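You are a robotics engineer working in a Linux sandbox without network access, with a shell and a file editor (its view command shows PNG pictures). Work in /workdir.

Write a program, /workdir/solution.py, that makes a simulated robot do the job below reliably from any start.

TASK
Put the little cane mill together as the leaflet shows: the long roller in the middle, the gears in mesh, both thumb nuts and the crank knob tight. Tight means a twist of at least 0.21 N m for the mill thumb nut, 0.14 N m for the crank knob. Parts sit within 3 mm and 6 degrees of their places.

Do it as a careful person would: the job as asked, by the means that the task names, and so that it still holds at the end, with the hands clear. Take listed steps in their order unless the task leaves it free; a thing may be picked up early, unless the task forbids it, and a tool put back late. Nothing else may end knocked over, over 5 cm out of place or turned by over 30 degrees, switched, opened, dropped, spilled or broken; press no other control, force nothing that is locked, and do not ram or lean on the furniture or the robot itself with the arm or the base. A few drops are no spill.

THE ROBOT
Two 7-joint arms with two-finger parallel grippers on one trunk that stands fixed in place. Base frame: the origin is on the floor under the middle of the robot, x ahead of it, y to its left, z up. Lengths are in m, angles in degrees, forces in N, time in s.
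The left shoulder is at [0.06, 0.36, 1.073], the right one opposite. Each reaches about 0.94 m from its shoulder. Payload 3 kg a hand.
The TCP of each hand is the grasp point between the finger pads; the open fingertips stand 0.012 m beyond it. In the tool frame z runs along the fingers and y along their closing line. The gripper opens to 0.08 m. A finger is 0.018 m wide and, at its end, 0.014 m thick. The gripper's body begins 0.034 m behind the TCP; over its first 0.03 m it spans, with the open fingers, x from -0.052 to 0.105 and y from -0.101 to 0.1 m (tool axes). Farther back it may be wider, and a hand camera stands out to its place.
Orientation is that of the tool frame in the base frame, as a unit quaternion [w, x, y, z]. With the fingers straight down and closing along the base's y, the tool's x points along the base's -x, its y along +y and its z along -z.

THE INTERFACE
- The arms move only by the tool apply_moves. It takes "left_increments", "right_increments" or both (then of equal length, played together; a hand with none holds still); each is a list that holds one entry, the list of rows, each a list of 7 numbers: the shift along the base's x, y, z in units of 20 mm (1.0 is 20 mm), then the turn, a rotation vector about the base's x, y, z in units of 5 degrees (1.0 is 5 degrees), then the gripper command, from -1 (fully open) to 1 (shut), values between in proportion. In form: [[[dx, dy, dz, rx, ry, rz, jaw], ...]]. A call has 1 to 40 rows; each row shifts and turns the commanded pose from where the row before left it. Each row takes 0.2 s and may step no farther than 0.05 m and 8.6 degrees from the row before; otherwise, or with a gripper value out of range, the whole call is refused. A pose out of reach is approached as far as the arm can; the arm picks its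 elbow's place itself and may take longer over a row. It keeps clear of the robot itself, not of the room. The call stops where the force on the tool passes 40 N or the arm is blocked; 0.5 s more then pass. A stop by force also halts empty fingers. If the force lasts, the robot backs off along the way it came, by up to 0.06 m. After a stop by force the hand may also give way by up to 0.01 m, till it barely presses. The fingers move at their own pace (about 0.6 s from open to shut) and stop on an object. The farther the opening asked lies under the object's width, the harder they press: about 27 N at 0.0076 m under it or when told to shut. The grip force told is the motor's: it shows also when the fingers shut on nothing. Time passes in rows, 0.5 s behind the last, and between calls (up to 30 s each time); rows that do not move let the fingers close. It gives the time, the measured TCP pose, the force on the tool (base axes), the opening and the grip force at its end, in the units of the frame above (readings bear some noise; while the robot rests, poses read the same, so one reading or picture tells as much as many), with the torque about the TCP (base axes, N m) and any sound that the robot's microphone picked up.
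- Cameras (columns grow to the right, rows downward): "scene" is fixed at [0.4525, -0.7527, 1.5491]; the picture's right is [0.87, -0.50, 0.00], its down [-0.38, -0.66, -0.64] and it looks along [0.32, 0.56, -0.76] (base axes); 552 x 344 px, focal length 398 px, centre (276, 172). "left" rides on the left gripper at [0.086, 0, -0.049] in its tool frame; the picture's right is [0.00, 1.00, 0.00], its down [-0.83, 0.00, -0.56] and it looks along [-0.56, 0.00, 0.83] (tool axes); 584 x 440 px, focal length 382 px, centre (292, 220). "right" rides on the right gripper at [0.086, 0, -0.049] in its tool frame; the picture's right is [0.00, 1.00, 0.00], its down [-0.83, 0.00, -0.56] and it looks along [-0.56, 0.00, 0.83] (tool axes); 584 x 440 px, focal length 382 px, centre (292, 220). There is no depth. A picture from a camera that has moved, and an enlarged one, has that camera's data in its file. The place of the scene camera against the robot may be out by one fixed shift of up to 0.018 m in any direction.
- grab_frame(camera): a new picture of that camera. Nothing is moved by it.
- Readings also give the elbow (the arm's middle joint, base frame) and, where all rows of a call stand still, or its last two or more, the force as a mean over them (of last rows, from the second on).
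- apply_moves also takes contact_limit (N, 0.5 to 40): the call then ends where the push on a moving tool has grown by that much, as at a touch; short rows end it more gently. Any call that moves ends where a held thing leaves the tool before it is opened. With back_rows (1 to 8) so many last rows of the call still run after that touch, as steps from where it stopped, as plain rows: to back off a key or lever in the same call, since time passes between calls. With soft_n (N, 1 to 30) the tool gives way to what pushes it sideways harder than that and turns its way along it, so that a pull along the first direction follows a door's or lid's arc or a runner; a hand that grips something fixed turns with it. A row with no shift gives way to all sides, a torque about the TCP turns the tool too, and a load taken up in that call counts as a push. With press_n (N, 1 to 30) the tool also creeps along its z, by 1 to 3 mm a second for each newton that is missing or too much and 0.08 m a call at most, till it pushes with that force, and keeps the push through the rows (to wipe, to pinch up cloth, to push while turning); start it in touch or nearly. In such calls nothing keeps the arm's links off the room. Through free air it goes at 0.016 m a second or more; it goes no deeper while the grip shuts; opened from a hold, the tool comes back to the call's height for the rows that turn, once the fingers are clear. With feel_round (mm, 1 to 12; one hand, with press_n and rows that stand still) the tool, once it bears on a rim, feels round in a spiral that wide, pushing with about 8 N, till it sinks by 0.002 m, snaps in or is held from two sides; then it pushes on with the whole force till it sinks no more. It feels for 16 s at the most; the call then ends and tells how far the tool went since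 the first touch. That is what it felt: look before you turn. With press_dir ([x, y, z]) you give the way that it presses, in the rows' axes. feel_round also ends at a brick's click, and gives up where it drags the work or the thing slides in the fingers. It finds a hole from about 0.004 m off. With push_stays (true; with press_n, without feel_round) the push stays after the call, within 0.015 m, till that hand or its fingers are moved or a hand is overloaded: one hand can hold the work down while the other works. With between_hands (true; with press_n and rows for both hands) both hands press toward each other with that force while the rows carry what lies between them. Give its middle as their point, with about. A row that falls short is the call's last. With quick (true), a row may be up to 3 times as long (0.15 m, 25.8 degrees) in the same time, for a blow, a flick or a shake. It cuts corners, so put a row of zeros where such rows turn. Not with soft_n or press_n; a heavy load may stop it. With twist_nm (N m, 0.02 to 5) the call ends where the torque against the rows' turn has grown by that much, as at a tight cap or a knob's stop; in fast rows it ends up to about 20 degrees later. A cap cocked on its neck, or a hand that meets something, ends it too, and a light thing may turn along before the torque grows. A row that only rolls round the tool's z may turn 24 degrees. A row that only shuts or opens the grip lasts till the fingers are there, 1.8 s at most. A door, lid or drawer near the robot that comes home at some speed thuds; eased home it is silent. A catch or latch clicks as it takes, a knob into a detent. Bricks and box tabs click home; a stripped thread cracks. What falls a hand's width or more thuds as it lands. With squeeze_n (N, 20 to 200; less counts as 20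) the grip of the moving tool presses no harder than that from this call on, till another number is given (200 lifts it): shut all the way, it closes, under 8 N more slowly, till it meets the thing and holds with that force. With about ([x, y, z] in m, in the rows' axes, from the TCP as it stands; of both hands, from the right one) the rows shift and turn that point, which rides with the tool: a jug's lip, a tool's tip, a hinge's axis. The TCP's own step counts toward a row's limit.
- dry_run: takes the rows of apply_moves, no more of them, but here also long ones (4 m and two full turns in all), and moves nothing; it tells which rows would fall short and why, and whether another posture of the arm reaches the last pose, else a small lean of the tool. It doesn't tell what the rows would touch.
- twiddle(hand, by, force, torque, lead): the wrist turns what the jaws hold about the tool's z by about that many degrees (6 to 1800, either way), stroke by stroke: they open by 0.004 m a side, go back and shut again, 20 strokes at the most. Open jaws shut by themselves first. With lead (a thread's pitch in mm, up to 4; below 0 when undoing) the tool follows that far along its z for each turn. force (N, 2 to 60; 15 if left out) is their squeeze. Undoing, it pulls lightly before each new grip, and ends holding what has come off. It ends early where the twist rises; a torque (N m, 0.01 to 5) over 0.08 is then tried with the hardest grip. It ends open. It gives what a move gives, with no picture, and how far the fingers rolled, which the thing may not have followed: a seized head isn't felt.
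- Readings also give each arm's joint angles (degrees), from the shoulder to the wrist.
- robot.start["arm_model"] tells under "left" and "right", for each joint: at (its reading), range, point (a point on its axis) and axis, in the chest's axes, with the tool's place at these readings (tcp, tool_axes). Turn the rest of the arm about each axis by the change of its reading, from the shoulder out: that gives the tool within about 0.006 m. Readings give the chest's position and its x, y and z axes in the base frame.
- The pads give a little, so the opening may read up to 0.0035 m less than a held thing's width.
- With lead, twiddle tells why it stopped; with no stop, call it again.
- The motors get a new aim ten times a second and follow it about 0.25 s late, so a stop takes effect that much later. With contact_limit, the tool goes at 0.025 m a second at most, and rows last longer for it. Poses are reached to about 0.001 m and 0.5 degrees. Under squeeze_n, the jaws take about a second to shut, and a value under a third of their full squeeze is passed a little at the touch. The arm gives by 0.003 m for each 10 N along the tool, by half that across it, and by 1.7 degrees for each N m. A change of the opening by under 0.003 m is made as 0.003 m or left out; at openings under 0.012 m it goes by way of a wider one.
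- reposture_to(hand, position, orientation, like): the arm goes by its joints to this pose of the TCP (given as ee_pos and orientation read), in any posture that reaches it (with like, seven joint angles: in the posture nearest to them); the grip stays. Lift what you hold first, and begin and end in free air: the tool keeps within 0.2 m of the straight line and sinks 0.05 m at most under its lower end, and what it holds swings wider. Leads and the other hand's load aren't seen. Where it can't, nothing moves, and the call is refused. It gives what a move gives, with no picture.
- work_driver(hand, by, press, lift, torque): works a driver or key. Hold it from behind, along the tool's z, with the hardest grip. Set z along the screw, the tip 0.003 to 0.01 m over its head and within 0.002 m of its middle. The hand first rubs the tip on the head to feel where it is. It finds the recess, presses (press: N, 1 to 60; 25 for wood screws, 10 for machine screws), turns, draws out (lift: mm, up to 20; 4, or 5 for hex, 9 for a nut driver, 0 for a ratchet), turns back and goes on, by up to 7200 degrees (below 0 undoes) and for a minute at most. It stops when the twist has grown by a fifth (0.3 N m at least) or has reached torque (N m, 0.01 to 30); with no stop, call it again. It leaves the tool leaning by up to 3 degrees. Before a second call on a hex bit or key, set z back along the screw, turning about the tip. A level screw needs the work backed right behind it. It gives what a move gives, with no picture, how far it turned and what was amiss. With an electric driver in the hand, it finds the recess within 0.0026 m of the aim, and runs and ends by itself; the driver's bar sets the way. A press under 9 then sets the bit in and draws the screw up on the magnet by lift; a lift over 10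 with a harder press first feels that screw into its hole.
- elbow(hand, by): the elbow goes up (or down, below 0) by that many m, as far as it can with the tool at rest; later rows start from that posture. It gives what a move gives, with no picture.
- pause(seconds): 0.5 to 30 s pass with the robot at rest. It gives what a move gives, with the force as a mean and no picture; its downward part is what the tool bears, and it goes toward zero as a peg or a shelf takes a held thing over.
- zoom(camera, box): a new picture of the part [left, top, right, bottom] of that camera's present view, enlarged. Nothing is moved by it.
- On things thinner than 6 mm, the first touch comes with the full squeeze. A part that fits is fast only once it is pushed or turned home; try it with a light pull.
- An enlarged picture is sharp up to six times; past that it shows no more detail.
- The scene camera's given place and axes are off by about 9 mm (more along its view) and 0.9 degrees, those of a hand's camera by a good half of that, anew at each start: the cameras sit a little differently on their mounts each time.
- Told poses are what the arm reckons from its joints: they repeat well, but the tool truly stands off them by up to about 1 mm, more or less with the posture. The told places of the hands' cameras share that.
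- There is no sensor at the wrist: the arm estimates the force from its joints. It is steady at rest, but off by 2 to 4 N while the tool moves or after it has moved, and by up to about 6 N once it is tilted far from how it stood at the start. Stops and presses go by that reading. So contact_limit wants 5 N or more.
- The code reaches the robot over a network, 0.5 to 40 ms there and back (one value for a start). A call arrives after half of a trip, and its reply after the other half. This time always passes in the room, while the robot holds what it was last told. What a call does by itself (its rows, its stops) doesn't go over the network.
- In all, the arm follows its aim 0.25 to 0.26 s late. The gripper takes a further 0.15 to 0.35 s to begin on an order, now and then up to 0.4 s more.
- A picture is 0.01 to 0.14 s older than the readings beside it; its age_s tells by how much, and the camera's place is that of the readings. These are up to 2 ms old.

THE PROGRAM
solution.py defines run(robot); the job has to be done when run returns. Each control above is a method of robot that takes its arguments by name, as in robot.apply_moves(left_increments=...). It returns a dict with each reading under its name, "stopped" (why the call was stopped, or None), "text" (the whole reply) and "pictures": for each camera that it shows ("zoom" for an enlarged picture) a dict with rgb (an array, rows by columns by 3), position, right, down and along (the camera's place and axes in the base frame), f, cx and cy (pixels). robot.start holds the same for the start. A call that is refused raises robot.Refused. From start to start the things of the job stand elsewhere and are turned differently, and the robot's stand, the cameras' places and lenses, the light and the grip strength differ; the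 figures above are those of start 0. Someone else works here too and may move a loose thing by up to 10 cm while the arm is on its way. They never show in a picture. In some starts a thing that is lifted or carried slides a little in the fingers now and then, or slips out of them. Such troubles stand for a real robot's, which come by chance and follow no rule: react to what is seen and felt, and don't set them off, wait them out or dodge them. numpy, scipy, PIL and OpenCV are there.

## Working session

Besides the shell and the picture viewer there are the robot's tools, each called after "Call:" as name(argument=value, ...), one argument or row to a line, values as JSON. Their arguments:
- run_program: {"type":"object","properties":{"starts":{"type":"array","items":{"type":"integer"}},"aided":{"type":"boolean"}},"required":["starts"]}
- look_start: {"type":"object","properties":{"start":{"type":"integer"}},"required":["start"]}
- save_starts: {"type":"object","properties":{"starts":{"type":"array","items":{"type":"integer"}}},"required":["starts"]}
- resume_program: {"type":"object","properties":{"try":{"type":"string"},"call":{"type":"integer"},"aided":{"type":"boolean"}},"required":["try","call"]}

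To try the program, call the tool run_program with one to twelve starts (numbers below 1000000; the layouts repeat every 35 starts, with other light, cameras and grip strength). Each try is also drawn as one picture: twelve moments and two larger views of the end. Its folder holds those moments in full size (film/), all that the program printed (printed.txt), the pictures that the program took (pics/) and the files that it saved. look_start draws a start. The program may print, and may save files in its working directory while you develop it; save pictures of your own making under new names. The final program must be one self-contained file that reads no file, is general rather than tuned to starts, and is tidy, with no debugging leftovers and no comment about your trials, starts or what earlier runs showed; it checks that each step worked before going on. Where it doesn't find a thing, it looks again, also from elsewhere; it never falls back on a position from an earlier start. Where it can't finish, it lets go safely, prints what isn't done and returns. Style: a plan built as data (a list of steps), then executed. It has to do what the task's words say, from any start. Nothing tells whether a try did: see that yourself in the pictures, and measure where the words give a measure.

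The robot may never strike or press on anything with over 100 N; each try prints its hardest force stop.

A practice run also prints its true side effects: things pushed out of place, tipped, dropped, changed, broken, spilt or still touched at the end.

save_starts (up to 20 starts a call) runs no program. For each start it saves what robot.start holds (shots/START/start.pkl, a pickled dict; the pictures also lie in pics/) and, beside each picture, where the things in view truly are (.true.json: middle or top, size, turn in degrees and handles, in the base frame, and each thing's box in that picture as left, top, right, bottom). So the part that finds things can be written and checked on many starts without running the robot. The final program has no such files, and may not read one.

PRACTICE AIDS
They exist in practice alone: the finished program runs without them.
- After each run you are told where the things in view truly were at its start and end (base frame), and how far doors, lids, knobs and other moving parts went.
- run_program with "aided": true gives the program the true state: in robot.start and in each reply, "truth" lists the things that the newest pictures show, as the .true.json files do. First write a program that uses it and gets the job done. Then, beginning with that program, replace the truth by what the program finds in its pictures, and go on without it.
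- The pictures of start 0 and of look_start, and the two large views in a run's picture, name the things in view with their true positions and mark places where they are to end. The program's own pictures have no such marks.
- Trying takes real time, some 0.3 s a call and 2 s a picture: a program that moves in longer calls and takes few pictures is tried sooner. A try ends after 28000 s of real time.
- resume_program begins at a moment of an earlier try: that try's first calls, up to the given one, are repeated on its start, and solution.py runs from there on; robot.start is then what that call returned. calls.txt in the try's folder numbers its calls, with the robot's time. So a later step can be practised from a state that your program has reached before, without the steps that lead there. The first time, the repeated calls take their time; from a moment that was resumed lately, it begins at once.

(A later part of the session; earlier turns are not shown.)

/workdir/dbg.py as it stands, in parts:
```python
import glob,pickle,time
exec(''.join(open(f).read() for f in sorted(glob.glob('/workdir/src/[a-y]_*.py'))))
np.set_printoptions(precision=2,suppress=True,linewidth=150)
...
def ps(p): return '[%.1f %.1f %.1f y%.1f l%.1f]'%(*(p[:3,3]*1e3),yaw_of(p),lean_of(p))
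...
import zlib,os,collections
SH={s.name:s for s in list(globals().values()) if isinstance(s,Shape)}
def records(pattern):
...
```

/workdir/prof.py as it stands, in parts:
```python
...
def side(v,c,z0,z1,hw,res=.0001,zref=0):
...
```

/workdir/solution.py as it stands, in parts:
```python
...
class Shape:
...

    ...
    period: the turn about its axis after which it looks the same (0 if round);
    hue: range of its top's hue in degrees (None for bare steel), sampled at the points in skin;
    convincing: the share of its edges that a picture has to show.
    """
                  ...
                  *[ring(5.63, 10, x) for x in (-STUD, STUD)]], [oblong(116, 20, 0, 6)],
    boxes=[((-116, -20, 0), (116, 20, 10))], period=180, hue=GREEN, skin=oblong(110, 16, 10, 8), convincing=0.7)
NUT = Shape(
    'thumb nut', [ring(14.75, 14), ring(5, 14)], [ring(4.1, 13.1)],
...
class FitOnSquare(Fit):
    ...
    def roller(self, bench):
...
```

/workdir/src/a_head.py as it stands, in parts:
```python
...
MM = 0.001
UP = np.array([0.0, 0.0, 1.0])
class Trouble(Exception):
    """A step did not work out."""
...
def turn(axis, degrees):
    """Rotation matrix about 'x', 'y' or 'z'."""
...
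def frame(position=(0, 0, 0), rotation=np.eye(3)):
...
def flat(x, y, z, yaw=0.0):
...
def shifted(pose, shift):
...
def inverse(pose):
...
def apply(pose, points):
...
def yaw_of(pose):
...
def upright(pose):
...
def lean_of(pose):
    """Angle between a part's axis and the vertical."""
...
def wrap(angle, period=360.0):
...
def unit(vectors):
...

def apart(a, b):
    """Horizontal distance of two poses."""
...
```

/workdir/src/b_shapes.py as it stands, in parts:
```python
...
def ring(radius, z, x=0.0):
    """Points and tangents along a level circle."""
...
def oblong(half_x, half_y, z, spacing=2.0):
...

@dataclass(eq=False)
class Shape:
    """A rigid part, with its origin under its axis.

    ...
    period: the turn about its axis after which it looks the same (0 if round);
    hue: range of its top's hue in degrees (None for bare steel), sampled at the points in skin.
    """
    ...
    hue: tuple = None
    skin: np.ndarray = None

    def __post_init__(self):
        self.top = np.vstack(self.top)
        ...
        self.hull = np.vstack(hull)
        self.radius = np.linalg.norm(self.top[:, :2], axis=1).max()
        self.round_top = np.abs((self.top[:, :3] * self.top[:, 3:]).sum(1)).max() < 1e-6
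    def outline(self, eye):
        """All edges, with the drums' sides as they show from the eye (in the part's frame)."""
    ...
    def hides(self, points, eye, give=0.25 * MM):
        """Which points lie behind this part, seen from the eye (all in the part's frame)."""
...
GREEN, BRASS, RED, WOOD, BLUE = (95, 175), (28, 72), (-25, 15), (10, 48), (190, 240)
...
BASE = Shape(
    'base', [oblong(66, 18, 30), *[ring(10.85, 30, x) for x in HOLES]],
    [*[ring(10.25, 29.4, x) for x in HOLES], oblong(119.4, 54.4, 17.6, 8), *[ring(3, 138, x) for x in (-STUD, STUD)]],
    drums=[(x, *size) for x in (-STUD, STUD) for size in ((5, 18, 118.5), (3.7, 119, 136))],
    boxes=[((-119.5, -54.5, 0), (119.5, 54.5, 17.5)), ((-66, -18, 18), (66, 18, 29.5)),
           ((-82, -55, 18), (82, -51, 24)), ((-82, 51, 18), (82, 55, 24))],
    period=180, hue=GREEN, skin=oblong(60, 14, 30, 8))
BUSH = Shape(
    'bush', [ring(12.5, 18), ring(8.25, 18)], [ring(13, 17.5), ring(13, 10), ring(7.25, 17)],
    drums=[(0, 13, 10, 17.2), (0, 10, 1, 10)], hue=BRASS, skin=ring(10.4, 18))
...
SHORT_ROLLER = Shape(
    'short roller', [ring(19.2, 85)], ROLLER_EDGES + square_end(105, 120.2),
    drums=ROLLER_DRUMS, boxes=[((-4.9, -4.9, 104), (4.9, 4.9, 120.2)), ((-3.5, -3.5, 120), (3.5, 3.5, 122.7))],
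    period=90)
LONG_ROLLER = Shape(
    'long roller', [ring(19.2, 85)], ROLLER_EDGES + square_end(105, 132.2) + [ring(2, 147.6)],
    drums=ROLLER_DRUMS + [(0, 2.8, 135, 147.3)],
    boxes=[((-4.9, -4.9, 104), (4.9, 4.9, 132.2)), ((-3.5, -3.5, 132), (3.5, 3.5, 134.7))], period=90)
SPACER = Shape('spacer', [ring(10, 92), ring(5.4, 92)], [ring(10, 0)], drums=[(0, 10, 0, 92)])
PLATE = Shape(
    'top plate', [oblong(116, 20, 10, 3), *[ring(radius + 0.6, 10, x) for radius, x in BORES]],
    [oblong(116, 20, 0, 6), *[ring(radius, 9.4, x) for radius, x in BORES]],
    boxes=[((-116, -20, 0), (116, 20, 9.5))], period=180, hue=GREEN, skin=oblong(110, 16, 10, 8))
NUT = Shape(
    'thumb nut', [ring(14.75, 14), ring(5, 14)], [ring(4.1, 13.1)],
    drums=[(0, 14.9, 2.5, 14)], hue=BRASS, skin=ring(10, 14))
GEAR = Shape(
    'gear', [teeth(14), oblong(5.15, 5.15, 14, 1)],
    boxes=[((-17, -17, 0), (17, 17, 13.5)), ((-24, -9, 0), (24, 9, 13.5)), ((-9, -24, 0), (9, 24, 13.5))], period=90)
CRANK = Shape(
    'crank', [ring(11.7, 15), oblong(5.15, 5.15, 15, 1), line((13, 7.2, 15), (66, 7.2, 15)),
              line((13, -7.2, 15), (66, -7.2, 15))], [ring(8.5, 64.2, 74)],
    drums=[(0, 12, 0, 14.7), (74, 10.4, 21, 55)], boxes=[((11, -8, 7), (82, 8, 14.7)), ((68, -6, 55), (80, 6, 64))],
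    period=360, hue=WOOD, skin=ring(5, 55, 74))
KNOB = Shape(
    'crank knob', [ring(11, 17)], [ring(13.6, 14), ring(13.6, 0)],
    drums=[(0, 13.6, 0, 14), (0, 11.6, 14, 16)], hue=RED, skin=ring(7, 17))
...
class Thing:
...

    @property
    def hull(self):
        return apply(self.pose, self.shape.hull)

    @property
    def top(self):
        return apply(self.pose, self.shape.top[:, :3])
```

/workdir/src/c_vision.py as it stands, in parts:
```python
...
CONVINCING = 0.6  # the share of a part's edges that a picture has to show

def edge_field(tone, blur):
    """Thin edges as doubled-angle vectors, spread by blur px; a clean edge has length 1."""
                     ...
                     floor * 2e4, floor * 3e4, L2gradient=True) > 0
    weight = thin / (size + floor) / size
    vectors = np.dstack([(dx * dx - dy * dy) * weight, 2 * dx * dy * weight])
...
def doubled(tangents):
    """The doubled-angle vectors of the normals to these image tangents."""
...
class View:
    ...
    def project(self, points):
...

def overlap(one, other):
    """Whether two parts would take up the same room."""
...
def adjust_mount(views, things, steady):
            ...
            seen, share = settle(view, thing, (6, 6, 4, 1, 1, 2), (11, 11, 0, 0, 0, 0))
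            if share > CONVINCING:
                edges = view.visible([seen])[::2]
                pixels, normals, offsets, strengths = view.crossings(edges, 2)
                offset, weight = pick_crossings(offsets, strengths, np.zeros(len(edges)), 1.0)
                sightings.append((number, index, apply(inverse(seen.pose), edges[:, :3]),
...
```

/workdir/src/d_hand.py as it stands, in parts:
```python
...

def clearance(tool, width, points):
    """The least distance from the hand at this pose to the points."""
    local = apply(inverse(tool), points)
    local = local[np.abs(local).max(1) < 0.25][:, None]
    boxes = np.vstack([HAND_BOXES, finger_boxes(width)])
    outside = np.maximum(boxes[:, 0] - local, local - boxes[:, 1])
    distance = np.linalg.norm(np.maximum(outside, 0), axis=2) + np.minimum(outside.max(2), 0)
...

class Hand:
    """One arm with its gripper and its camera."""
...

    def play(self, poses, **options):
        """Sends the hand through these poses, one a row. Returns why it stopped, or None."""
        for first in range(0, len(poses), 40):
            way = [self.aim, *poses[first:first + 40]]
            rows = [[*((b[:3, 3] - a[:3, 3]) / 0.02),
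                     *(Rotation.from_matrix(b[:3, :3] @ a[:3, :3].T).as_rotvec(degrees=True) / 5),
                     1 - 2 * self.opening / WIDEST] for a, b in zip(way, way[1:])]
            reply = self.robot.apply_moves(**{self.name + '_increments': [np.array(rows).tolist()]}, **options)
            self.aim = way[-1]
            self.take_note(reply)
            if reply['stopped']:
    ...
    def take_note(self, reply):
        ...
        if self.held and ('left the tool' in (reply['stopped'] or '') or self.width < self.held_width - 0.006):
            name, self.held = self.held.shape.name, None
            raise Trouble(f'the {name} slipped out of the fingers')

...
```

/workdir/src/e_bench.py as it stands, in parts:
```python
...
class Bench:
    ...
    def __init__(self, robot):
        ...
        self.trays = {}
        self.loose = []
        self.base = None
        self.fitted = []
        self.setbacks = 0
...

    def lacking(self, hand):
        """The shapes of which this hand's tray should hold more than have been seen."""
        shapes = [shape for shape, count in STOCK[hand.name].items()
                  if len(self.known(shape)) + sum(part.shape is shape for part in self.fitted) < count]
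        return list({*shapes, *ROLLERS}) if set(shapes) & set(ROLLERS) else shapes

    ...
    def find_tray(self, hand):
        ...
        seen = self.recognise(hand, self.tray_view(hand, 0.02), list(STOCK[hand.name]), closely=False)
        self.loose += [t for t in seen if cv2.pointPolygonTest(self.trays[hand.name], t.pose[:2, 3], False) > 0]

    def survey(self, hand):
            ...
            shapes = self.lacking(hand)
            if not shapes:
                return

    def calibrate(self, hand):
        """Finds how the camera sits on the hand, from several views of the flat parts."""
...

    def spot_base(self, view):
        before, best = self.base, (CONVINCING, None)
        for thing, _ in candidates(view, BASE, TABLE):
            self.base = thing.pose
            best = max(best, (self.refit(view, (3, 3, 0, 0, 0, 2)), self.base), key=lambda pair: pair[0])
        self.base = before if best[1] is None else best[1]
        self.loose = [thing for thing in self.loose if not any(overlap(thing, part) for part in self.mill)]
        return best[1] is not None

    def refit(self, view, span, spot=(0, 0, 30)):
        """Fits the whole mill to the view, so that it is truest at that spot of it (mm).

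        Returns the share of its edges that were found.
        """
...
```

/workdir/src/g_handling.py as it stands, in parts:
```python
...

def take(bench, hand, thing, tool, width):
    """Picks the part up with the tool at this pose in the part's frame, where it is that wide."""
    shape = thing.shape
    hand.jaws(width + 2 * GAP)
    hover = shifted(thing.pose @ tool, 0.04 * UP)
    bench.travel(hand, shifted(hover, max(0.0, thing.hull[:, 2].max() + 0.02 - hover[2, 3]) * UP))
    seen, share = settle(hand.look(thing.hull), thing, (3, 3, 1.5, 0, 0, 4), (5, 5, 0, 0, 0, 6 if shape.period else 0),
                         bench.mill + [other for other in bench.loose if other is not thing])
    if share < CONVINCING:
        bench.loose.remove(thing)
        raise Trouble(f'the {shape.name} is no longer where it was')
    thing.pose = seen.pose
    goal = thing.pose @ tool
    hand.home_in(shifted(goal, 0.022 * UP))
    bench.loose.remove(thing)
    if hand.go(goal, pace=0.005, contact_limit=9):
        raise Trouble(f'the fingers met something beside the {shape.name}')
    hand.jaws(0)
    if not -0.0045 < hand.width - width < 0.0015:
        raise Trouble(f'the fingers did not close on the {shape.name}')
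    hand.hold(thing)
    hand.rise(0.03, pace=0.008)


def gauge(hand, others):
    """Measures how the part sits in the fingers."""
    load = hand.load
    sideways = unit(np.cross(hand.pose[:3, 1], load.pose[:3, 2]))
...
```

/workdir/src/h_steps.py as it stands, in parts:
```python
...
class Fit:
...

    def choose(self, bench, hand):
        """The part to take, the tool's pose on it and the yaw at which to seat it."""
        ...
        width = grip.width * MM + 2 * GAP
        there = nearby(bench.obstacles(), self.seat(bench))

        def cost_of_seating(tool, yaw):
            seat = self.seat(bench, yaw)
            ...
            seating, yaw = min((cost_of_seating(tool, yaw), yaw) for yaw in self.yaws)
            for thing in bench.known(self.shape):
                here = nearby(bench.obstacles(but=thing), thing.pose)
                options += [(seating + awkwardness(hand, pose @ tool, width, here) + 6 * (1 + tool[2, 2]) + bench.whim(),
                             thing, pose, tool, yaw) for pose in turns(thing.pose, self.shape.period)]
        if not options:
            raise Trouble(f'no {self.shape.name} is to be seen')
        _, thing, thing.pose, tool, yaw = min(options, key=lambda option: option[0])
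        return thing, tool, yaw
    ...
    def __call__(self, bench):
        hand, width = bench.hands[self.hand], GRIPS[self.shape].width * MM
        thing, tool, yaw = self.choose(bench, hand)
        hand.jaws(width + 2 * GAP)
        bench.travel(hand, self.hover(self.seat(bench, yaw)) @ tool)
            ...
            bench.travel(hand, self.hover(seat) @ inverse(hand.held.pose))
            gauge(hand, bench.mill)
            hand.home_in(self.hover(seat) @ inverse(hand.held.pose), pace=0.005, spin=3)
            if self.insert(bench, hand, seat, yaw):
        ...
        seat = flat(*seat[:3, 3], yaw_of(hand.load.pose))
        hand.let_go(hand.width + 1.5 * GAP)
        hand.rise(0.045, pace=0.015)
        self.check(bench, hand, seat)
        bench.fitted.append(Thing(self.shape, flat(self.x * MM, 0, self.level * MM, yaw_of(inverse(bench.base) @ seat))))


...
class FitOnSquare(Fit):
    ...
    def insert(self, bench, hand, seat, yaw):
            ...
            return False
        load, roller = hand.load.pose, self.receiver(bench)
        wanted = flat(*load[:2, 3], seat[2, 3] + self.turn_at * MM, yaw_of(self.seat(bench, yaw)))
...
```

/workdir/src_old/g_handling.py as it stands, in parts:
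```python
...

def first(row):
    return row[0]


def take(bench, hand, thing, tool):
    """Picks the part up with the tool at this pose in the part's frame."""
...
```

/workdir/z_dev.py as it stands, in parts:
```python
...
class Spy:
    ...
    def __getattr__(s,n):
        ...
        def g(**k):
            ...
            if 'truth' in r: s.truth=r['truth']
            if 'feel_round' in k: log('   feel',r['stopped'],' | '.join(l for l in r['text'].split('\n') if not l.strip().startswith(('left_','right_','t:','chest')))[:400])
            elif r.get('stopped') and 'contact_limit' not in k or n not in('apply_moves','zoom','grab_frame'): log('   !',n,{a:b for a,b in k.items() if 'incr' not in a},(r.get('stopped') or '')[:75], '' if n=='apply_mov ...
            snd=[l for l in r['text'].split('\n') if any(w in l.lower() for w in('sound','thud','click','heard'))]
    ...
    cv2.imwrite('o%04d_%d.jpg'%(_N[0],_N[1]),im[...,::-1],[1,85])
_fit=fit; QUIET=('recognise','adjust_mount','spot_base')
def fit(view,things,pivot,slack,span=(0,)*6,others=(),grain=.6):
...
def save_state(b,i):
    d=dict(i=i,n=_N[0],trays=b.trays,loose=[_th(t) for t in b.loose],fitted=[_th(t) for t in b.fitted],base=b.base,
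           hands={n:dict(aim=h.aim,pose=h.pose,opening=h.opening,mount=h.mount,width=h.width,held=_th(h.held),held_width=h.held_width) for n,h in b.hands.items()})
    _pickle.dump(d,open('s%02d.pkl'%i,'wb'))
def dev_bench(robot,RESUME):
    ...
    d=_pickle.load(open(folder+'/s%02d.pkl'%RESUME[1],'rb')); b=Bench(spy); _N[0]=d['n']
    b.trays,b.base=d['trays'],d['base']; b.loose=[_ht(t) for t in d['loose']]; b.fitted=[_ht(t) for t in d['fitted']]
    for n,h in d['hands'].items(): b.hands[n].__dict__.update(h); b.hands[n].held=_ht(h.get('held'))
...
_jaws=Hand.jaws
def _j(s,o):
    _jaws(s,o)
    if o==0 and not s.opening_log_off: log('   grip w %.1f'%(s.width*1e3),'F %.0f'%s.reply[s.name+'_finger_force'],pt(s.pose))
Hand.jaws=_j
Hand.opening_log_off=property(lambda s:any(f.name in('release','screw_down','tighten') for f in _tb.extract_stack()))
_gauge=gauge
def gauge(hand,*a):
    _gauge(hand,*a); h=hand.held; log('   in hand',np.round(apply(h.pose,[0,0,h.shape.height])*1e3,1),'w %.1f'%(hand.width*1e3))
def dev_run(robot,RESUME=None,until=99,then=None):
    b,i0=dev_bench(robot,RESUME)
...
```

View /workdir/tmp/m.png

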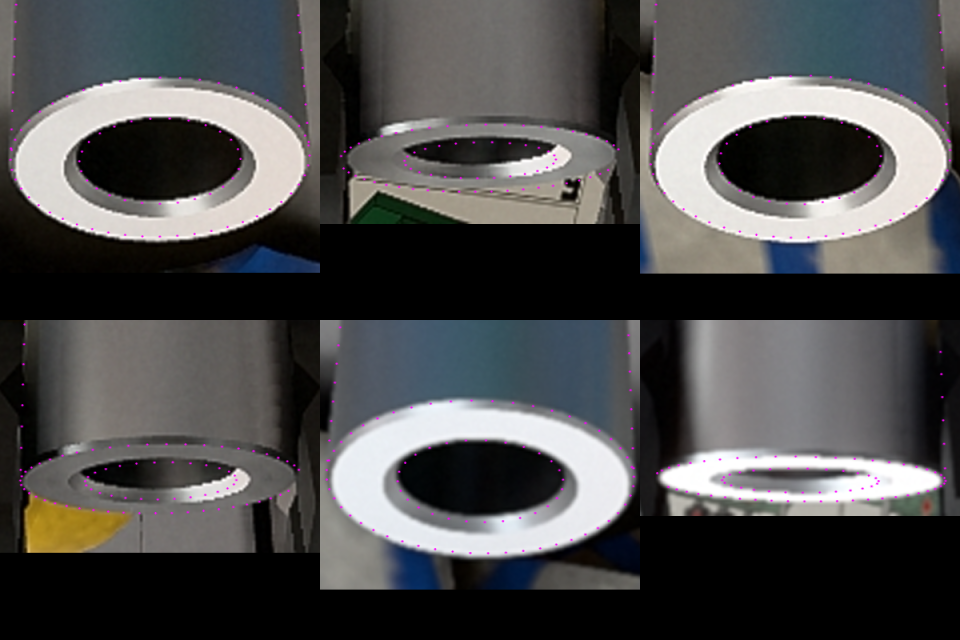

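```bash
cd /workdir && python3 - <<'E'
p='src/b_shapes.py'; s=open(p).read()
s=s.replace("SPACER = Shape('spacer', [ring(10, 92), ring(5.4, 92)], [ring(10, 0)], drums=[(0, 10, 0, 92)])",
"""SPACER = Shape(
    'spacer', [ring(9.6, 92), ring(6.2, 92)], [ring(10, 91.6), ring(5.3, 91.1), ring(10, 0.4), ring(6.2, 0)],
    drums=[(0, 10, 0.4, 91.3)], rests=((0, 0), (90, 0)))""")
s=s.replace("[ring(14.75, 14), ring(5, 14)], [ring(4.1, 13.1)]","[ring(14.62, 14), ring(5.17, 14)], [ring(4.2, 13.1)]").replace("(0, 14.9, 2.5, 14)","(0, 14.9, 2.5, 13.3)")
s=s.replace("sampled at the points in skin.","sampled at the points in skin;\n    rests: the ways in which it can lie, each as a pitch and, before that, a roll about its axis.")
s=s.replace("    skin: np.ndarray = None\n","    skin: np.ndarray = None\n    rests: tuple = ((0, 0), (90, 0), (180, 0))\n")
s=s.replace("""(3.5, 3.5, 122.7))],
    period=90)""","""(3.5, 3.5, 122.7))],
    period=90, rests=((0, 0), (90, 0)))""")
s=s.replace("(3.5, 3.5, 134.7))], period=90)","(3.5, 3.5, 134.7))],\n    period=90, rests=((0, 0), (90, 0)))")
s=s.replace("skin=oblong(110, 16, 10, 8))","skin=oblong(110, 16, 10, 8),\n    rests=((0, 0), (90, 90)))")
s=s.replace("(9, 24, 13.5))], period=90)","(9, 24, 13.5))],\n    period=90, rests=((0, 0), (90, 15)))")
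s=s.replace("skin=ring(5, 55, 74))","skin=ring(5, 50, 74), rests=((0, 0), (90, 90), (90, -90)))")
s=s.replace("""        self.radius = np""","""        self.middle = (self.hull.min(0) + self.hull.max(0)) / 2
        self.radius = np""")
s=s.replace("""    @property
    def top(self):""","""    @property
    def middle(self):
        return apply(self.pose, self.shape.middle)

    @property
    def top(self):""")
open(p,'w').write(s)

p='src/e_bench.py'; s=open(p).read()
s=s.replace("        self.loose = []\n","        self.loose = []\n        self.homes = []\n")
s=s.replace('''    def lacking(self, hand):
        """The shapes of which this hand's tray should hold more than have been seen."""
        shapes = [shape for shape, count in STOCK[hand.name].items()
                  if len(self.known(shape)) + sum(part.shape is shape for part in self.fitted) < count]
''','''    def misses(self, shape):
        """Whether a part of this shape is neither fitted nor known to lie somewhere."""
        return sum(thing.shape is shape for thing in self.loose + self.fitted) < {**STOCK['left'], **STOCK['right']}[shape]

    def lacking(self, hand):
        """The shapes of which this hand's tray should hold more than have been seen."""
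        shapes = [shape for shape in STOCK[hand.name] if self.misses(shape)]
''')
s=s.replace("        self.loose += [t for t in seen if cv2","        self.loose = [thing for thing in self.loose if thing.shape not in STOCK[hand.name]]\n        self.loose += [t for t in seen if cv2")
s=s.replace("""            if not shapes:
                return
""","""            if not shapes:
                break
        self.homes += [Thing(thing.shape, thing.pose) for thing in self.loose if thing.shape in STOCK[hand.name]]
""")
a=s.index("    def spot_base("); b=s.index("    def refit(")
s=s[:a]+'''    def spot_base(self, view):
        before = self.base
        seeds = [thing.pose for shape in (BASE, BASE_OUTLINE) for thing, _ in candidates(view, shape, TABLE, most=3)]
        best = (0.8 * CONVINCING, None)
        for self.base in [pose @ flat(0, 0, 0, yaw) for pose in seeds + ([] if before is None else [before])
                          for yaw in ((0, 180) if self.fitted else (0,))]:
            share = self.refit(view, (4, 4, 0, 0, 0, 2))
            kept = before is not None and abs(wrap(yaw_of(self.base) - yaw_of(before))) < 90
            best = max(best, (share + 0.04 * kept, self.base), key=first)
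        self.base = before if best[1] is None else best[1]
        return best[1] is not None

'''+s[b:]
open(p,'w').write(s)
p='src/b_shapes.py'; s=open(p).read()
s=s.replace("BUSH = Shape(","BASE_OUTLINE = Shape(\n    'base', [oblong(119.4, 54.4, 17.6)], boxes=BASE.boxes / MM, period=180, hue=GREEN, skin=oblong(110, 45, 18, 12))\nBUSH = Shape(")
open(p,'w').write(s)
p='src/a_head.py'; s=open(p).read()
s=s.replace("def apart(","def first(row):\n    return row[0]\n\n\ndef apart(")
open(p,'w').write(s)

p='src/c_vision.py'; s=open(p).read()
s=s.replace("def overlap(",'''def stances(shape):
    """For each way in which the part can lie, its poses at all yaws, with its middle over the origin."""
    for pitch, roll in shape.rests:
        pose = frame(rotation=turn('y', pitch) @ turn('z', roll))
        hull = apply(pose, shape.hull)
        pose = shifted(pose, -np.array([*apply(pose, shape.middle)[:2], hull[:, 2].min()]))
        period = 360 if pitch % 180 else shape.period or 1
        spacing = np.degrees(0.0035 / np.ptp(hull[:, :2], axis=0).max() * 2)
        yield [flat(0, 0, 0, yaw) @ pose for yaw in np.arange(0, period, spacing)]


def strays(view, shape, spots, known, tile):
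    """Poses near these spots, lying any way, at which edges that no known thing explains resemble the part."""
    unexplained = np.ones(view.rgb.shape[:2], np.uint8)
    for pixel in view.project(view.visible(known)[:, :3]).astype(int) if known else ():
        cv2.circle(unexplained, pixel.tolist(), 2, 0, -1)
    vectors = edge_field(view.tone, 1.5, unexplained)
    steps = np.arange(-tile / 2, tile / 2, 0.002)
    shifts = np.array(list(itertools.product(steps, steps, [0])))
    found = []
    for poses, spot in itertools.product(list(stances(shape)), spots):
        slides = view.project(spot + shifts) - view.project(spot)
        best = (0.0, None)
        for pose in poses:
            pose = shifted(pose, spot)
            eye = apply(inverse(pose), view.eye)
            edges = shape.outline(eye)
            edges = edges[::1 + len(edges) // 130]
            pixels, tangents = view.trace(carried(pose, edges[~shape.hides(edges[:, :3], eye)]))
            scores = np.einsum('ijk,jk->i', sample(vectors, pixels + slides[:, None]), doubled(tangents)) / len(pixels)
            best = max(best, (scores.max(), Thing(shape, shifted(pose, shifts[scores.argmax()]))), key=first)
        if best[0] > 0.12 and view.coloured(best[1]):
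            found.append(best)
    return [thing for _, thing in sorted(found, key=first, reverse=True)]


def settle_freely(view, thing, others, reach=1.0):
    """settle for a part that may lean any way and lie at any level."""
    share = 0.0
    for scale in (reach, 0.3 * reach):
        ray = unit(thing.middle - view.eye)
        across = unit(np.cross(ray, view.pose[:3, 1]))
        pivot = frame(thing.middle, np.column_stack([across, np.cross(ray, across), ray]))
        angle = min(25.0, np.degrees(0.008 / np.linalg.norm(np.ptp(thing.shape.hull, axis=0)) * 2))
        span = scale * np.array([2.5, 2.5, 18, angle, angle, angle / 2])
        motion, share = fit(view, [thing], pivot, (3, 3, 8, 8, 8, 8), span, others, 0.7 * scale + 0.2)
        thing = Thing(thing.shape, motion @ thing.pose)
    return thing, share


def overlap(''')
s=s.replace("def edge_field(tone, blur):","def edge_field(tone, blur, mask=1):").replace("weight = thin / (size","weight = mask * thin / (size")
open(p,'w').write(s)

p='src/g_handling.py'; s=open(p).read()
a=s.index("def take("); b=s.index("def gauge(")
s=s[:a]+'''def take(bench, hand, thing, tool, width):
    """Picks the part up with the tool at this pose in the part's frame, where it is that wide."""
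    shape = thing.shape
    hand.jaws(width + 2 * GAP)
    hover = shifted(thing.pose @ tool, 0.04 * UP)
    bench.travel(hand, shifted(hover, max(0.0, thing.hull[:, 2].max() + 0.02 - hover[2, 3]) * UP))
    bench.loose.remove(thing)
    bench.last_seen = thing.middle
    view, others = hand.look(thing.hull), bench.mill + bench.loose
    if lean_of(thing.pose) > 0.1:
        seen, share = settle_freely(view, thing, others, 0.6)
    else:
        seen, share = settle(view, thing, (3, 3, 1.5, 0, 0, 4), (5, 5, 0, 0, 0, 6 if shape.period else 0), others)
    if share < CONVINCING:
        raise Trouble(f'the {shape.name} is no longer where it was')
    goal = seen.pose @ tool
    hand.home_in(shifted(goal, 0.022 * UP))
    if hand.go(goal, pace=0.005, contact_limit=9) and hand.position[2] > goal[2, 3] + 0.002:
        raise Trouble(f'the fingers met something beside the {shape.name}')
    hand.jaws(0)
    if not -0.0045 < hand.width - width < 0.0015:
        raise Trouble(f'the fingers did not close on the {shape.name}')
    hand.hold(seen)
    hand.rise(0.03, pace=0.008)


'''+s[b:]
s=s.replace('''    """Measures how the part sits in the fingers."""''','''    """Measures how the part sits in the fingers. Returns whether the picture showed that."""''')
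s=s.replace('''    if share < CONVINCING:
        raise Trouble(f'the {load.shape.name} does not sit well in the fingers')
    hand.held = Thing(load.shape, inverse(hand.pose) @ motion @ load.pose)
''','''    if share > CONVINCING:
        hand.held = Thing(load.shape, inverse(hand.pose) @ motion @ load.pose)
    return share > CONVINCING
''')
open(p,'w').write(s)
p='src/e_bench.py'; s=open(p).read()
s=s.replace("        self.homes = []\n","        self.homes = []\n        self.last_seen = np.array([0.75, 0, TRAY])\n")
open(p,'w').write(s)

p='src/d_hand.py'; s=open(p).read()
s=s.replace('''            name, self.held = self.held.shape.name, None
            raise Trouble(f'the {name} slipped out of the fingers')''','''            lost, self.held = self.load, None
            raise Slip(lost)''')
s=s.replace('''def clearance(tool, width, points):
    """The least distance from the hand at this pose to the points."""''','''def corners(boxes):
    return np.array([corner for box in boxes for corner in itertools.product(*box.T)])


def clearance(tool, width, points):
    """The least distance from the hand at this pose to the points; without a width, its fingers don't count."""''')
s=s.replace("boxes = np.vstack([HAND_BOXES, finger_boxes(width)])\n    outside","boxes = HAND_BOXES if width is None else np.vstack([HAND_BOXES, finger_boxes(width)])\n    outside")
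s=s.replace('''class Hand:''','''class Slip(Trouble):
    """A part has left the fingers."""

    def __init__(self, thing):
        super().__init__(f'the {thing.shape.name} slipped out of the fingers')
        self.place = thing.middle


class Hand:''')
s=s.replace('''            way = [self.aim, *poses[first:first + 40]]
            rows = [[*((b[:3, 3] - a[:3, 3]) / 0.02),
                     *(Rotation.from_matrix(b[:3, :3] @ a[:3, :3].T).as_rotvec(degrees=True) / 5),
                     1 - 2 * self.opening / WIDEST] for a, b in zip(way, way[1:])]
            reply = self.robot.apply_moves(**{self.name + '_increments': [np.array(rows).tolist()]}, **options)
            self.aim = way[-1]
''','''            way = poses[begin:begin + 40]
            reply = self.robot.apply_moves(**self.rows(way), **options)
            self.aim = way[-1]
''').replace("for first in range(0, len(poses), 40)","for begin in range(0, len(poses), 40)")
s=s.replace('''    def play(self''','''    def rows(self, poses):
        """The increments that lead through these poses, as an argument for the robot."""
        rows = [[*((b[:3, 3] - a[:3, 3]) / 0.02),
                 *(Rotation.from_matrix(b[:3, :3] @ a[:3, :3].T).as_rotvec(degrees=True) / 5),
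                 1 - 2 * self.opening / WIDEST] for a, b in zip([self.aim, *poses], poses)]
        return {self.name + '_increments': [np.array(rows).tolist()]}

    def can_reach(self, *waypoints):
        """Asks the robot whether the arm would get through these poses."""
        poses = [self.aim]
        for waypoint in waypoints:
            poses += self.stations(poses[-1], waypoint, 0.3, 45)
        reply = self.robot.dry_run(**self.rows(poses[1:]))
        return 'short' not in reply['text']

    def play(self''')
open(p,'w').write(s)

p='src/h_steps.py'; s=open(p).read()
s=s.replace("""        if not options:
            raise Trouble(f'no {self.shape.name} is to be seen')
        _, thing, thing.pose, tool, yaw = min(options, key=lambda option: option[0])""","""        if not options:
            raise Trouble(f'no {self.shape.name} is to be had')
        _, thing, thing.pose, tool, yaw = min(options, key=first)""")
s=s.replace("            for thing in bench.known(self.shape):\n                here","            for thing in things:\n                here")
s=s.replace("        there = nearby(bench.obstacles(), self.seat(bench))\n","        there = nearby(bench.obstacles(), self.seat(bench))\n        things = [thing for thing in bench.known(self.shape) if is_handy(bench, hand, thing)]\n")
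s=s.replace('''    def choose(self''','''    def is_seated(self, bench, thing):
        off = inverse(self.seat(bench)) @ thing.pose
        return np.abs(off[:3, 3]).max() < 0.0035 and lean_of(off) < 6

    def note_seated(self, bench, pose):
        bench.fitted.append(Thing(self.shape, flat(self.x * MM, 0, self.level * MM, yaw_of(inverse(bench.base) @ pose))))

    def gather(self, bench, hand):
        """Finds the parts of this shape that have gone astray and sets them right. Returns whether one sits in the seat."""
        for _ in range(6):
            if bench.misses(self.shape):
                hints = [shifted(self.seat(bench, yaw), share * self.entry * MM * UP)
                         for yaw in self.yaws[:3 if self.shape.period else 1] for share in (0, 0.5, 1)]
                thing = search(bench, self.shape, hints)
                if thing and self.is_seated(bench, thing):
                    self.note_seated(bench, thing.pose)
                    return True
                bench.loose += [thing] if thing else []
            astray = [thing for thing in bench.known(self.shape) if not is_handy(bench, hand, thing)]
            if not astray:
                break
            set_right(bench, astray[0])
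        return False

    def choose(self''')
s=s.replace("        thing, tool, yaw = self.choose(bench, hand)\n","        if self.gather(bench, hand):\n            return\n        thing, tool, yaw = self.choose(bench, hand)\n")
s=s.replace("""            gauge(hand, bench.mill)
            hand.home_in""","""            if not gauge(hand, bench.mill):
                raise Trouble(f'the {self.shape.name} does not sit well in the fingers')
            hand.home_in""")
s=s.replace("""        hand.let_go(hand.width + 1.5 * GAP)
        hand.rise(0.045, pace=0.015)
        self.check(bench, hand, seat)
        bench.fitted.append(Thing(self.shape, flat(self.x * MM, 0, self.level * MM, yaw_of(inverse(bench.base) @ seat))))
""","""        release(bench, hand)
        self.check(bench, hand, seat)
        self.note_seated(bench, seat)
""")
a=s.index("        load, roller = hand.load.pose"); b=s.index("@dataclass\nclass Tighten:")
s=s[:a]+'''        roller = self.receiver(bench)
        for extra in (0, 7, -7, 14):
            load = upright(hand.load.pose)
            wanted = flat(*load[:2, 3], seat[2, 3] + self.turn_at * MM, yaw_of(self.seat(bench, yaw + extra)))
            hand.go(flat(*wanted[:3, 3], yaw_of(load)) @ inverse(load) @ hand.pose, wanted @ inverse(load) @ hand.pose,
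                    pace=0.004, spin=3)
            roller.pose = flat(*roller.pose[:3, 3], yaw + extra)
            if abs(lower(hand, seat, self.entry * MM)) < 0.0035:
                return True
        raise Trouble(f'the {self.shape.name} does not go down its square')


'''+s[b:]
open(p,'w').write(s)
E
cat >> src/g_handling.py <<'E'
def release(bench, hand):
    bench.last_seen = hand.load.middle
    hand.let_go(hand.width + 1.5 * GAP)
    hand.rise(0.045, pace=0.015)


E
cat > src/gz_strays.py <<'E'
# ---------------------------------------------------------------- parts that have gone astray

ANY_YAW = tuple(range(0, 360, 15))
HOLDS = {  # where a part can be gripped however it lies: its width, the x and z there (mm), and the hand's yaws
    BUSH: [(26, 0, 14, ANY_YAW)], NUT: [(30, 0, 8, ANY_YAW)], KNOB: [(28, 0, 8, ANY_YAW)],
    GEAR: [(47.3, 0, 7, tuple(range(15, 360, 30)))], SPACER: [(20, 0, 76, ANY_YAW)],
    SHORT_ROLLER: [(40, 0, 75, ANY_YAW)], LONG_ROLLER: [(40, 0, 75, ANY_YAW)],
    PLATE: [(40, x, 5, (0, 180)) for x in (-20, 20)],
    CRANK: [(21, 74, 42, ANY_YAW), (16, 40, 11, (0, 180))]}
RIGHTS_ITSELF = {BUSH: 22, NUT: 22, KNOB: 22, GEAR: 22, PLATE: 10, CRANK: 8}  # from this lean, when let go
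STANDS = {SHORT_ROLLER: 0.016, LONG_ROLLER: 0.016, SPACER: 0.04, PLATE: 0.008, CRANK: 0.008}  # the depth of their stands
TILE = 0.06


def confirm(bench, hand, view, seeds):
    """The best of the seeds that enlarged pictures bear out as a part not yet known, or None."""
    known, best, close = bench.mill + bench.loose, (CONVINCING, None), None
    for seed in seeds:
        if best[1] and np.linalg.norm(seed.middle - best[1].middle) > 0.03 or not view.shows(seed.middle, 10):
            continue
        thing, share = settle_freely(view, seed, known, 0.7)
        if share < 0.75 * CONVINCING:
            continue
        close = close if best[1] else hand.look(thing.hull, margin=0.008)
        for start in (thing, seed):
            thing, share = settle_freely(close, start, known)
            whole = len(close.visible([thing], known)) / max(1, len(close.visible([thing])))
            if whole > 0.45 and thing.hull[:, 2].min() > TABLE - 0.008 and close.coloured(thing) \
                    and all(np.linalg.norm(thing.middle - other.middle) > 0.008 for other in known):
                best = max(best, (share, thing), key=first)
    return best[1]


def search(bench, shape, hints=()):
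    """Looks for a part that is not accounted for, first where it was last seen, then all over the table."""
    around = bench.last_seen[:2]
    grid = sorted(itertools.product((0.64, 0.86), np.arange(-0.7, 0.6, 0.21)), key=lambda spot: np.linalg.norm(around - spot))
    stations = [(around + (ahead, 0), yaw) for ahead, yaw in ((0.02, 0), (0.06, 70), (0.06, -70))] + [(spot, 0) for spot in grid]
    homes = [home for home in bench.homes if home.shape is shape and not any(overlap(home, t) for t in bench.loose)]
    floor = np.array(list(itertools.product(np.arange(TABLE_EDGE, 1.05, TILE), np.arange(-0.85, 0.8, TILE), [TRAY + 0.004])))
    tops = [apply(bench.base, [x * MM, 0, 0.128]) for x in range(-120, 121, 60)] if bench.fitted[8:] else []
    spots = np.vstack([floor, *tops])
    for (x, y), yaw in stations:
        hand = min(bench.hands.values(), key=lambda one: abs(one.shoulder[1] - y) + (9 if one.held else 0))
        hand.jaws(WIDEST)
        view = bench.view_of(hand, (min(x, 0.9), y, TRAY), 0.33, yaw)
        near = spots[view.shows(spots, -15) & (np.linalg.norm(spots - view.eye, axis=1) < 0.5)]
        seeds = strays(view, shape, near, bench.mill + bench.loose, TILE)[:8] + homes + [Thing(shape, pose) for pose in hints]
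        thing = confirm(bench, hand, view, seeds)
        if thing:
            return thing
    return None


def is_handy(bench, hand, thing):
    """Whether the part stands upright, off the mill, where this hand can take it in its usual way."""
    if lean_of(thing.pose) > 9 or thing.hull[:, 2].min() > TRAY + 0.02 or \
            (np.abs(apply(inverse(bench.base), thing.middle)[:2]) < (0.12, 0.055)).all():
        return False
    grip, here = GRIPS[thing.shape], nearby(bench.obstacles(but=thing), thing.pose)
    return any(awkwardness(hand, pose @ tool, grip.width * MM + 2 * GAP, here) < 10
               for tool in grip.poses() for pose in turns(thing.pose, thing.shape.period))


def clears_floor(tool, width, floor):
    """Whether the fingers stay off that level, and the rest of the hand off the trays' rims."""
    return apply(tool, corners(finger_boxes(width)))[:, 2].min() > floor + 0.0005 and \
        apply(tool, corners(HAND_BOXES))[:, 2].min() > TRAY + 0.011


def any_holds(thing):
    """The widths, and the tool's poses in the part's frame, at which it can be gripped as it lies."""
    floor = thing.hull[:, 2].min()
    for width, x, z, yaws in HOLDS[thing.shape]:
        for yaw, tilt in itertools.product(yaws, range(-180, 180, 6)):
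            axes = tool_axes(yaw, tilt)
            _, closing, pointing = (thing.pose[:3, :3] @ axes)[2]
            for back in (0, 0.004, 0.008) if pointing < -0.64 and abs(closing) < (0.14 if yaws is ANY_YAW else 0.45) else ():
                tool = frame(np.array([x, 0, z]) * MM - back * axes[:, 2], axes)
                if clears_floor(thing.pose @ tool, width * MM + 2 * GAP, floor) and clearance(tool, None, thing.shape.hull) > 0.002:
                    yield width * MM, tool
                    break


def setting_down(shape, tool, width, lying):
    """The penalties and the part's poses, at yaw 0 on a floor at 0, in which the tool can set it down."""
    for tilt in range(-60, 61, 3):
        pose = frame(rotation=tool_axes(0, tilt) @ tool[:3, :3].T)
        pose = shifted(pose, -apply(pose, shape.hull)[:, 2].min() * UP)
        lean, most = lean_of(pose), RIGHTS_ITSELF.get(shape, 0)
        if clears_floor(shifted(pose @ tool, TRAY * UP), width + 2 * GAP, TRAY):
            if lean < most:
                yield lean / most + abs(tilt) / 90, pose
            elif lean < 9:
                level = shifted(upright(pose), -pose[2, 3] * UP)
                yield lean / 9, level
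            elif lying and abs(lean - 90) < 20:
                yield 6 + abs(lean - 90) / 20, pose


def resting_place(bench, hand, shape, tool, width, pose, but=None):
    """The cost, the pose and the stand's depth of the best free place for a part that is set down like this."""
    others = bench.obstacles(but)
    vacant = [home for home in bench.homes if not any(overlap(home, thing) for thing in bench.loose if thing is not but)]
    stands = [home.hull[home.hull[:, 2] < TRAY + 0.025] for home in bench.homes if home.shape in STANDS]
    clutter, places = cKDTree(np.vstack([others, *stands])), []
    for home in vacant:
        if home.shape is shape and shape in STANDS and lean_of(pose) < 0.1:
            places += [(0, seat, STANDS[shape]) for seat in turns(home.pose, shape.period if shape in (PLATE, CRANK) else 0)]
        elif home.shape not in STANDS and (shape not in ROLLERS or lean_of(pose) > 45):
            for yaw in range(0, 360, 30):
                seat = flat(*home.pose[:2, 3], TRAY, yaw) @ shifted(pose, -apply(pose, shape.middle) * [1, 1, 0] * (shape is not CRANK))
                hull = apply(seat, shape.hull[::5])
                if clutter.query(hull)[0].min() > 0.01 and any(
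                        all(cv2.pointPolygonTest(outline, point[:2], True) > 0.01 for point in hull) for outline in bench.trays.values()):
                    places.append((0.5 * (home.shape is not shape), seat, 0.0))
    return min([(cost + awkwardness(hand, seat @ tool, width + 2 * GAP, nearby(others, seat)) + bench.whim(), seat, depth)
                for cost, seat, depth in places], key=first, default=(99, None, 0))


def set_down(bench, hand, seat, depth):
    """Carries the load to that pose, in a stand of that depth or on a tray, and lets go."""
    hover = shifted(seat, (depth + HOVER) * UP)
    bench.travel(hand, hover @ inverse(hand.held.pose))
    if depth and gauge(hand, bench.loose):
        hand.home_in(hover @ inverse(hand.held.pose), pace=0.005, spin=3)
    (feed if depth else lower)(hand, seat, depth + 0.004)
    release(bench, hand)


def put_away(bench, hand):
    """Sets down what the hand holds, as it holds it."""
    shape, tool = hand.held.shape, inverse(hand.held.pose)
    ways = sorted(setting_down(shape, tool, hand.width, True), key=first)[:3]
    cost, seat, depth = min((resting_place(bench, hand, shape, tool, hand.width, pose) for _, pose in ways),
                            key=first, default=(99, None, 0))
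    if cost >= 10:
        raise Trouble(f'there is no place for the {shape.name}')
    set_down(bench, hand, seat, depth)


def set_right(bench, thing):
    """Moves the part to a tray: upright if one grip allows that, else on its side."""
    shape, here = thing.shape, nearby(bench.obstacles(but=thing), thing.pose)
    options = []
    for width, tool in any_holds(thing):
        for penalty, pose in sorted(setting_down(shape, tool, width, True), key=first)[:1]:
            for hand in bench.hands.values():
                cost = awkwardness(hand, thing.pose @ tool, width + 2 * GAP, here) + bench.whim()
                if cost < 10:
                    options.append((cost + penalty + 1 + (thing.pose @ tool)[2, 2] + (shape not in STOCK[hand.name]),
                                    hand, width, tool, pose))
    for _, hand, width, tool, pose in sorted(options, key=first)[:40]:
        cost, seat, depth = resting_place(bench, hand, shape, tool, width, pose, thing)
        if cost < 10:
            bench.park(bench.other(hand))
            poses = [thing.pose @ tool, seat @ tool]
            if hand.can_reach(*[shifted(pose, height * UP) for pose in poses for height in (0.12, 0, 0.12)]):
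                take(bench, hand, thing, tool, width)
                return set_down(bench, hand, seat, depth)
    raise Trouble(f'the {shape.name} lies where no hand can set it right')


E
cat >> src/p_plan.py <<'E'
ATTEMPTS = 7


# ---------------------------------------------------------------- carrying it out

def free_hands(bench):
    """Backs both hands off from whatever they were at, and sets down what they hold."""
    for hand in bench.hands.values():
        if not hand.held:
            hand.let_go(hand.width + 2 * GAP)
        hand.go(shifted(hand.aim, max(0.0, min(0.06, 1.0 - hand.position[2])) * UP), pace=0.01)
    for hand in bench.hands.values():
        if hand.held:
            put_away(bench, hand)


def carry_out(bench, step):
    """Tries the step till it works, with the bench put in order after each setback. Returns whether it did."""
    for bench.setbacks in range(ATTEMPTS):
        try:
            if bench.setbacks:
                free_hands(bench)
                if bench.base is not None:
                    bench.find_base(bench.hands['right'])
            step(bench)
            return True
        except (Trouble, ValueError, bench.robot.Refused) as trouble:
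            print(f'{step.name}: {trouble}')
            if isinstance(trouble, Slip):
                bench.last_seen = trouble.place
    return False
E
python3 - <<'E'
p='/workdir/z_dev.py'; s=open(p).read()
s=s.replace("            step(b)\n","            if not carry_out(b,step): log('FAILED'); break\n")
s=s.replace("def dev_run(","""_print=print
def print(*a,**k):
    if k: return _print(*a,**k)
    log('TROUBLE',*a); 
    import sys
    if sys.exc_info()[0] is ValueError: log(_tb.format_exc()[-500:])
_search=search
def search(bench,shape,*a):
    t=_search(bench,shape,*a); log('   found',shape.name,t and ps(t.pose),'real %.0f'%(_time.time()-_T0)); return t
_sd=set_down
def set_down(bench,hand,seat,depth):
    log('   set down',hand.name,'from',pt(hand.pose),'to',ps(seat),pt(seat@inverse(hand.held.pose)),depth); return _sd(bench,hand,seat,depth)
_stroke=Tighten.stroke
def _st(s,hand,spot,a,b,*r,**k):
    t=_stroke(s,hand,spot,a,b,*r,**k); log('   stroke %.0f..%.0f'%(a,b),pt(hand.pose),'T %.2f'%t,r); return t
Tighten.stroke=_st
def dev_run(""")
s=s.replace("in('release','screw_down','tighten')","=='stroke'").replace("def _j(s,o):\n    _jaws(s,o)","def _j(s,o,*a):\n    _jaws(s,o,*a)")
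s=s.replace("""    _gauge(hand,*a); h=hand.held; log('   in hand',np.round(apply(h.pose,[0,0,h.shape.height])*1e3,1),'w %.1f'%(hand.width*1e3))""","""    r=_gauge(hand,*a); h=hand.held; log('   in hand',np.round(apply(h.pose,[0,0,h.shape.height])*1e3,1),'w %.1f'%(hand.width*1e3)); return r""")
s=s.replace("QUIET=('recognise','adjust_mount','spot_base')","QUIET=('recognise','adjust_mount','spot_base','confirm','settle_turned')")
s=s.replace("trays=b.trays,","trays=b.trays,homes=[_th(t) for t in b.homes],").replace("b.loose=[_ht(t) for t in d['loose']];","b.loose=[_ht(t) for t in d['loose']]; b.homes=[_ht(t) for t in d.get('homes',[])];")
s=s.replace("held_width=h.held_width)","held_width=h.held_width,squeeze=h.squeeze)")
s=s.replace("elif r.get('stopped') and 'contact_limit' not in k or","elif r.get('stopped') and 'contact_limit' not in k and 'twist_nm' not in k or")
s=s.replace("if not l.strip().startswith(('left_','right_','t:','chest')))[:400])","if 'since the first' in l)[-60:])").replace("log('   feel',r['stopped'],","log('   feel',(r['stopped'] or '')[25:80],")
s=s.replace("def dev_run(","""_stt=settle_turned
def settle_turned(view,thing,slack,others,spacing):
    t,share=_stt(view,thing,slack,others,spacing); log('   turned',t.shape.name,'%.2f'%share,ps(t.pose),'was',ps(thing.pose)); overlay(view,[t],others,'turned %.2f'%share); return t,share
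_cf=confirm
def confirm(bench,hand,view,seeds):
    t=_cf(bench,hand,view,seeds); overlay(view,[t] if t else seeds[:3],(),'confirm %s'%bool(t)); return t
def dev_run(""")
open(p,'w').write(s)
p='/workdir/mk.sh'; open(p,'w').write('cat $(ls src/[a-y]*_*.py | LC_ALL=C sort) "$@" > solution.py\n')
p='/workdir/dbg.py'; s=open(p).read(); s=s.replace("src/[a-y]_*.py","src/[a-y]*_*.py"); s=s.replace("if isinstance(s,Shape)}","if isinstance(s,Shape) and s is not BASE_OUTLINE}"); open(p,'w').write(s)
p='/workdir/z_dev.py'; s=open(p).read(); s=s.replace("if isinstance(s,Shape)}","if isinstance(s,Shape) and s is not BASE_OUTLINE}"); open(p,'w').write(s)
E
sh go.sh "" "" 99; ls runs/010_start2/pics | grep png | tail -22 | tr '\n' ' '
```

```text
000_left.png 000_right.png 000_scene.png 002_left.png 003_zoom.png 004_zoom.png 005_zoom.png 006_zoom.png 010_right.png 011_zoom.png 012_zoom.png 013_zoom.png 014_zoom.png 
```

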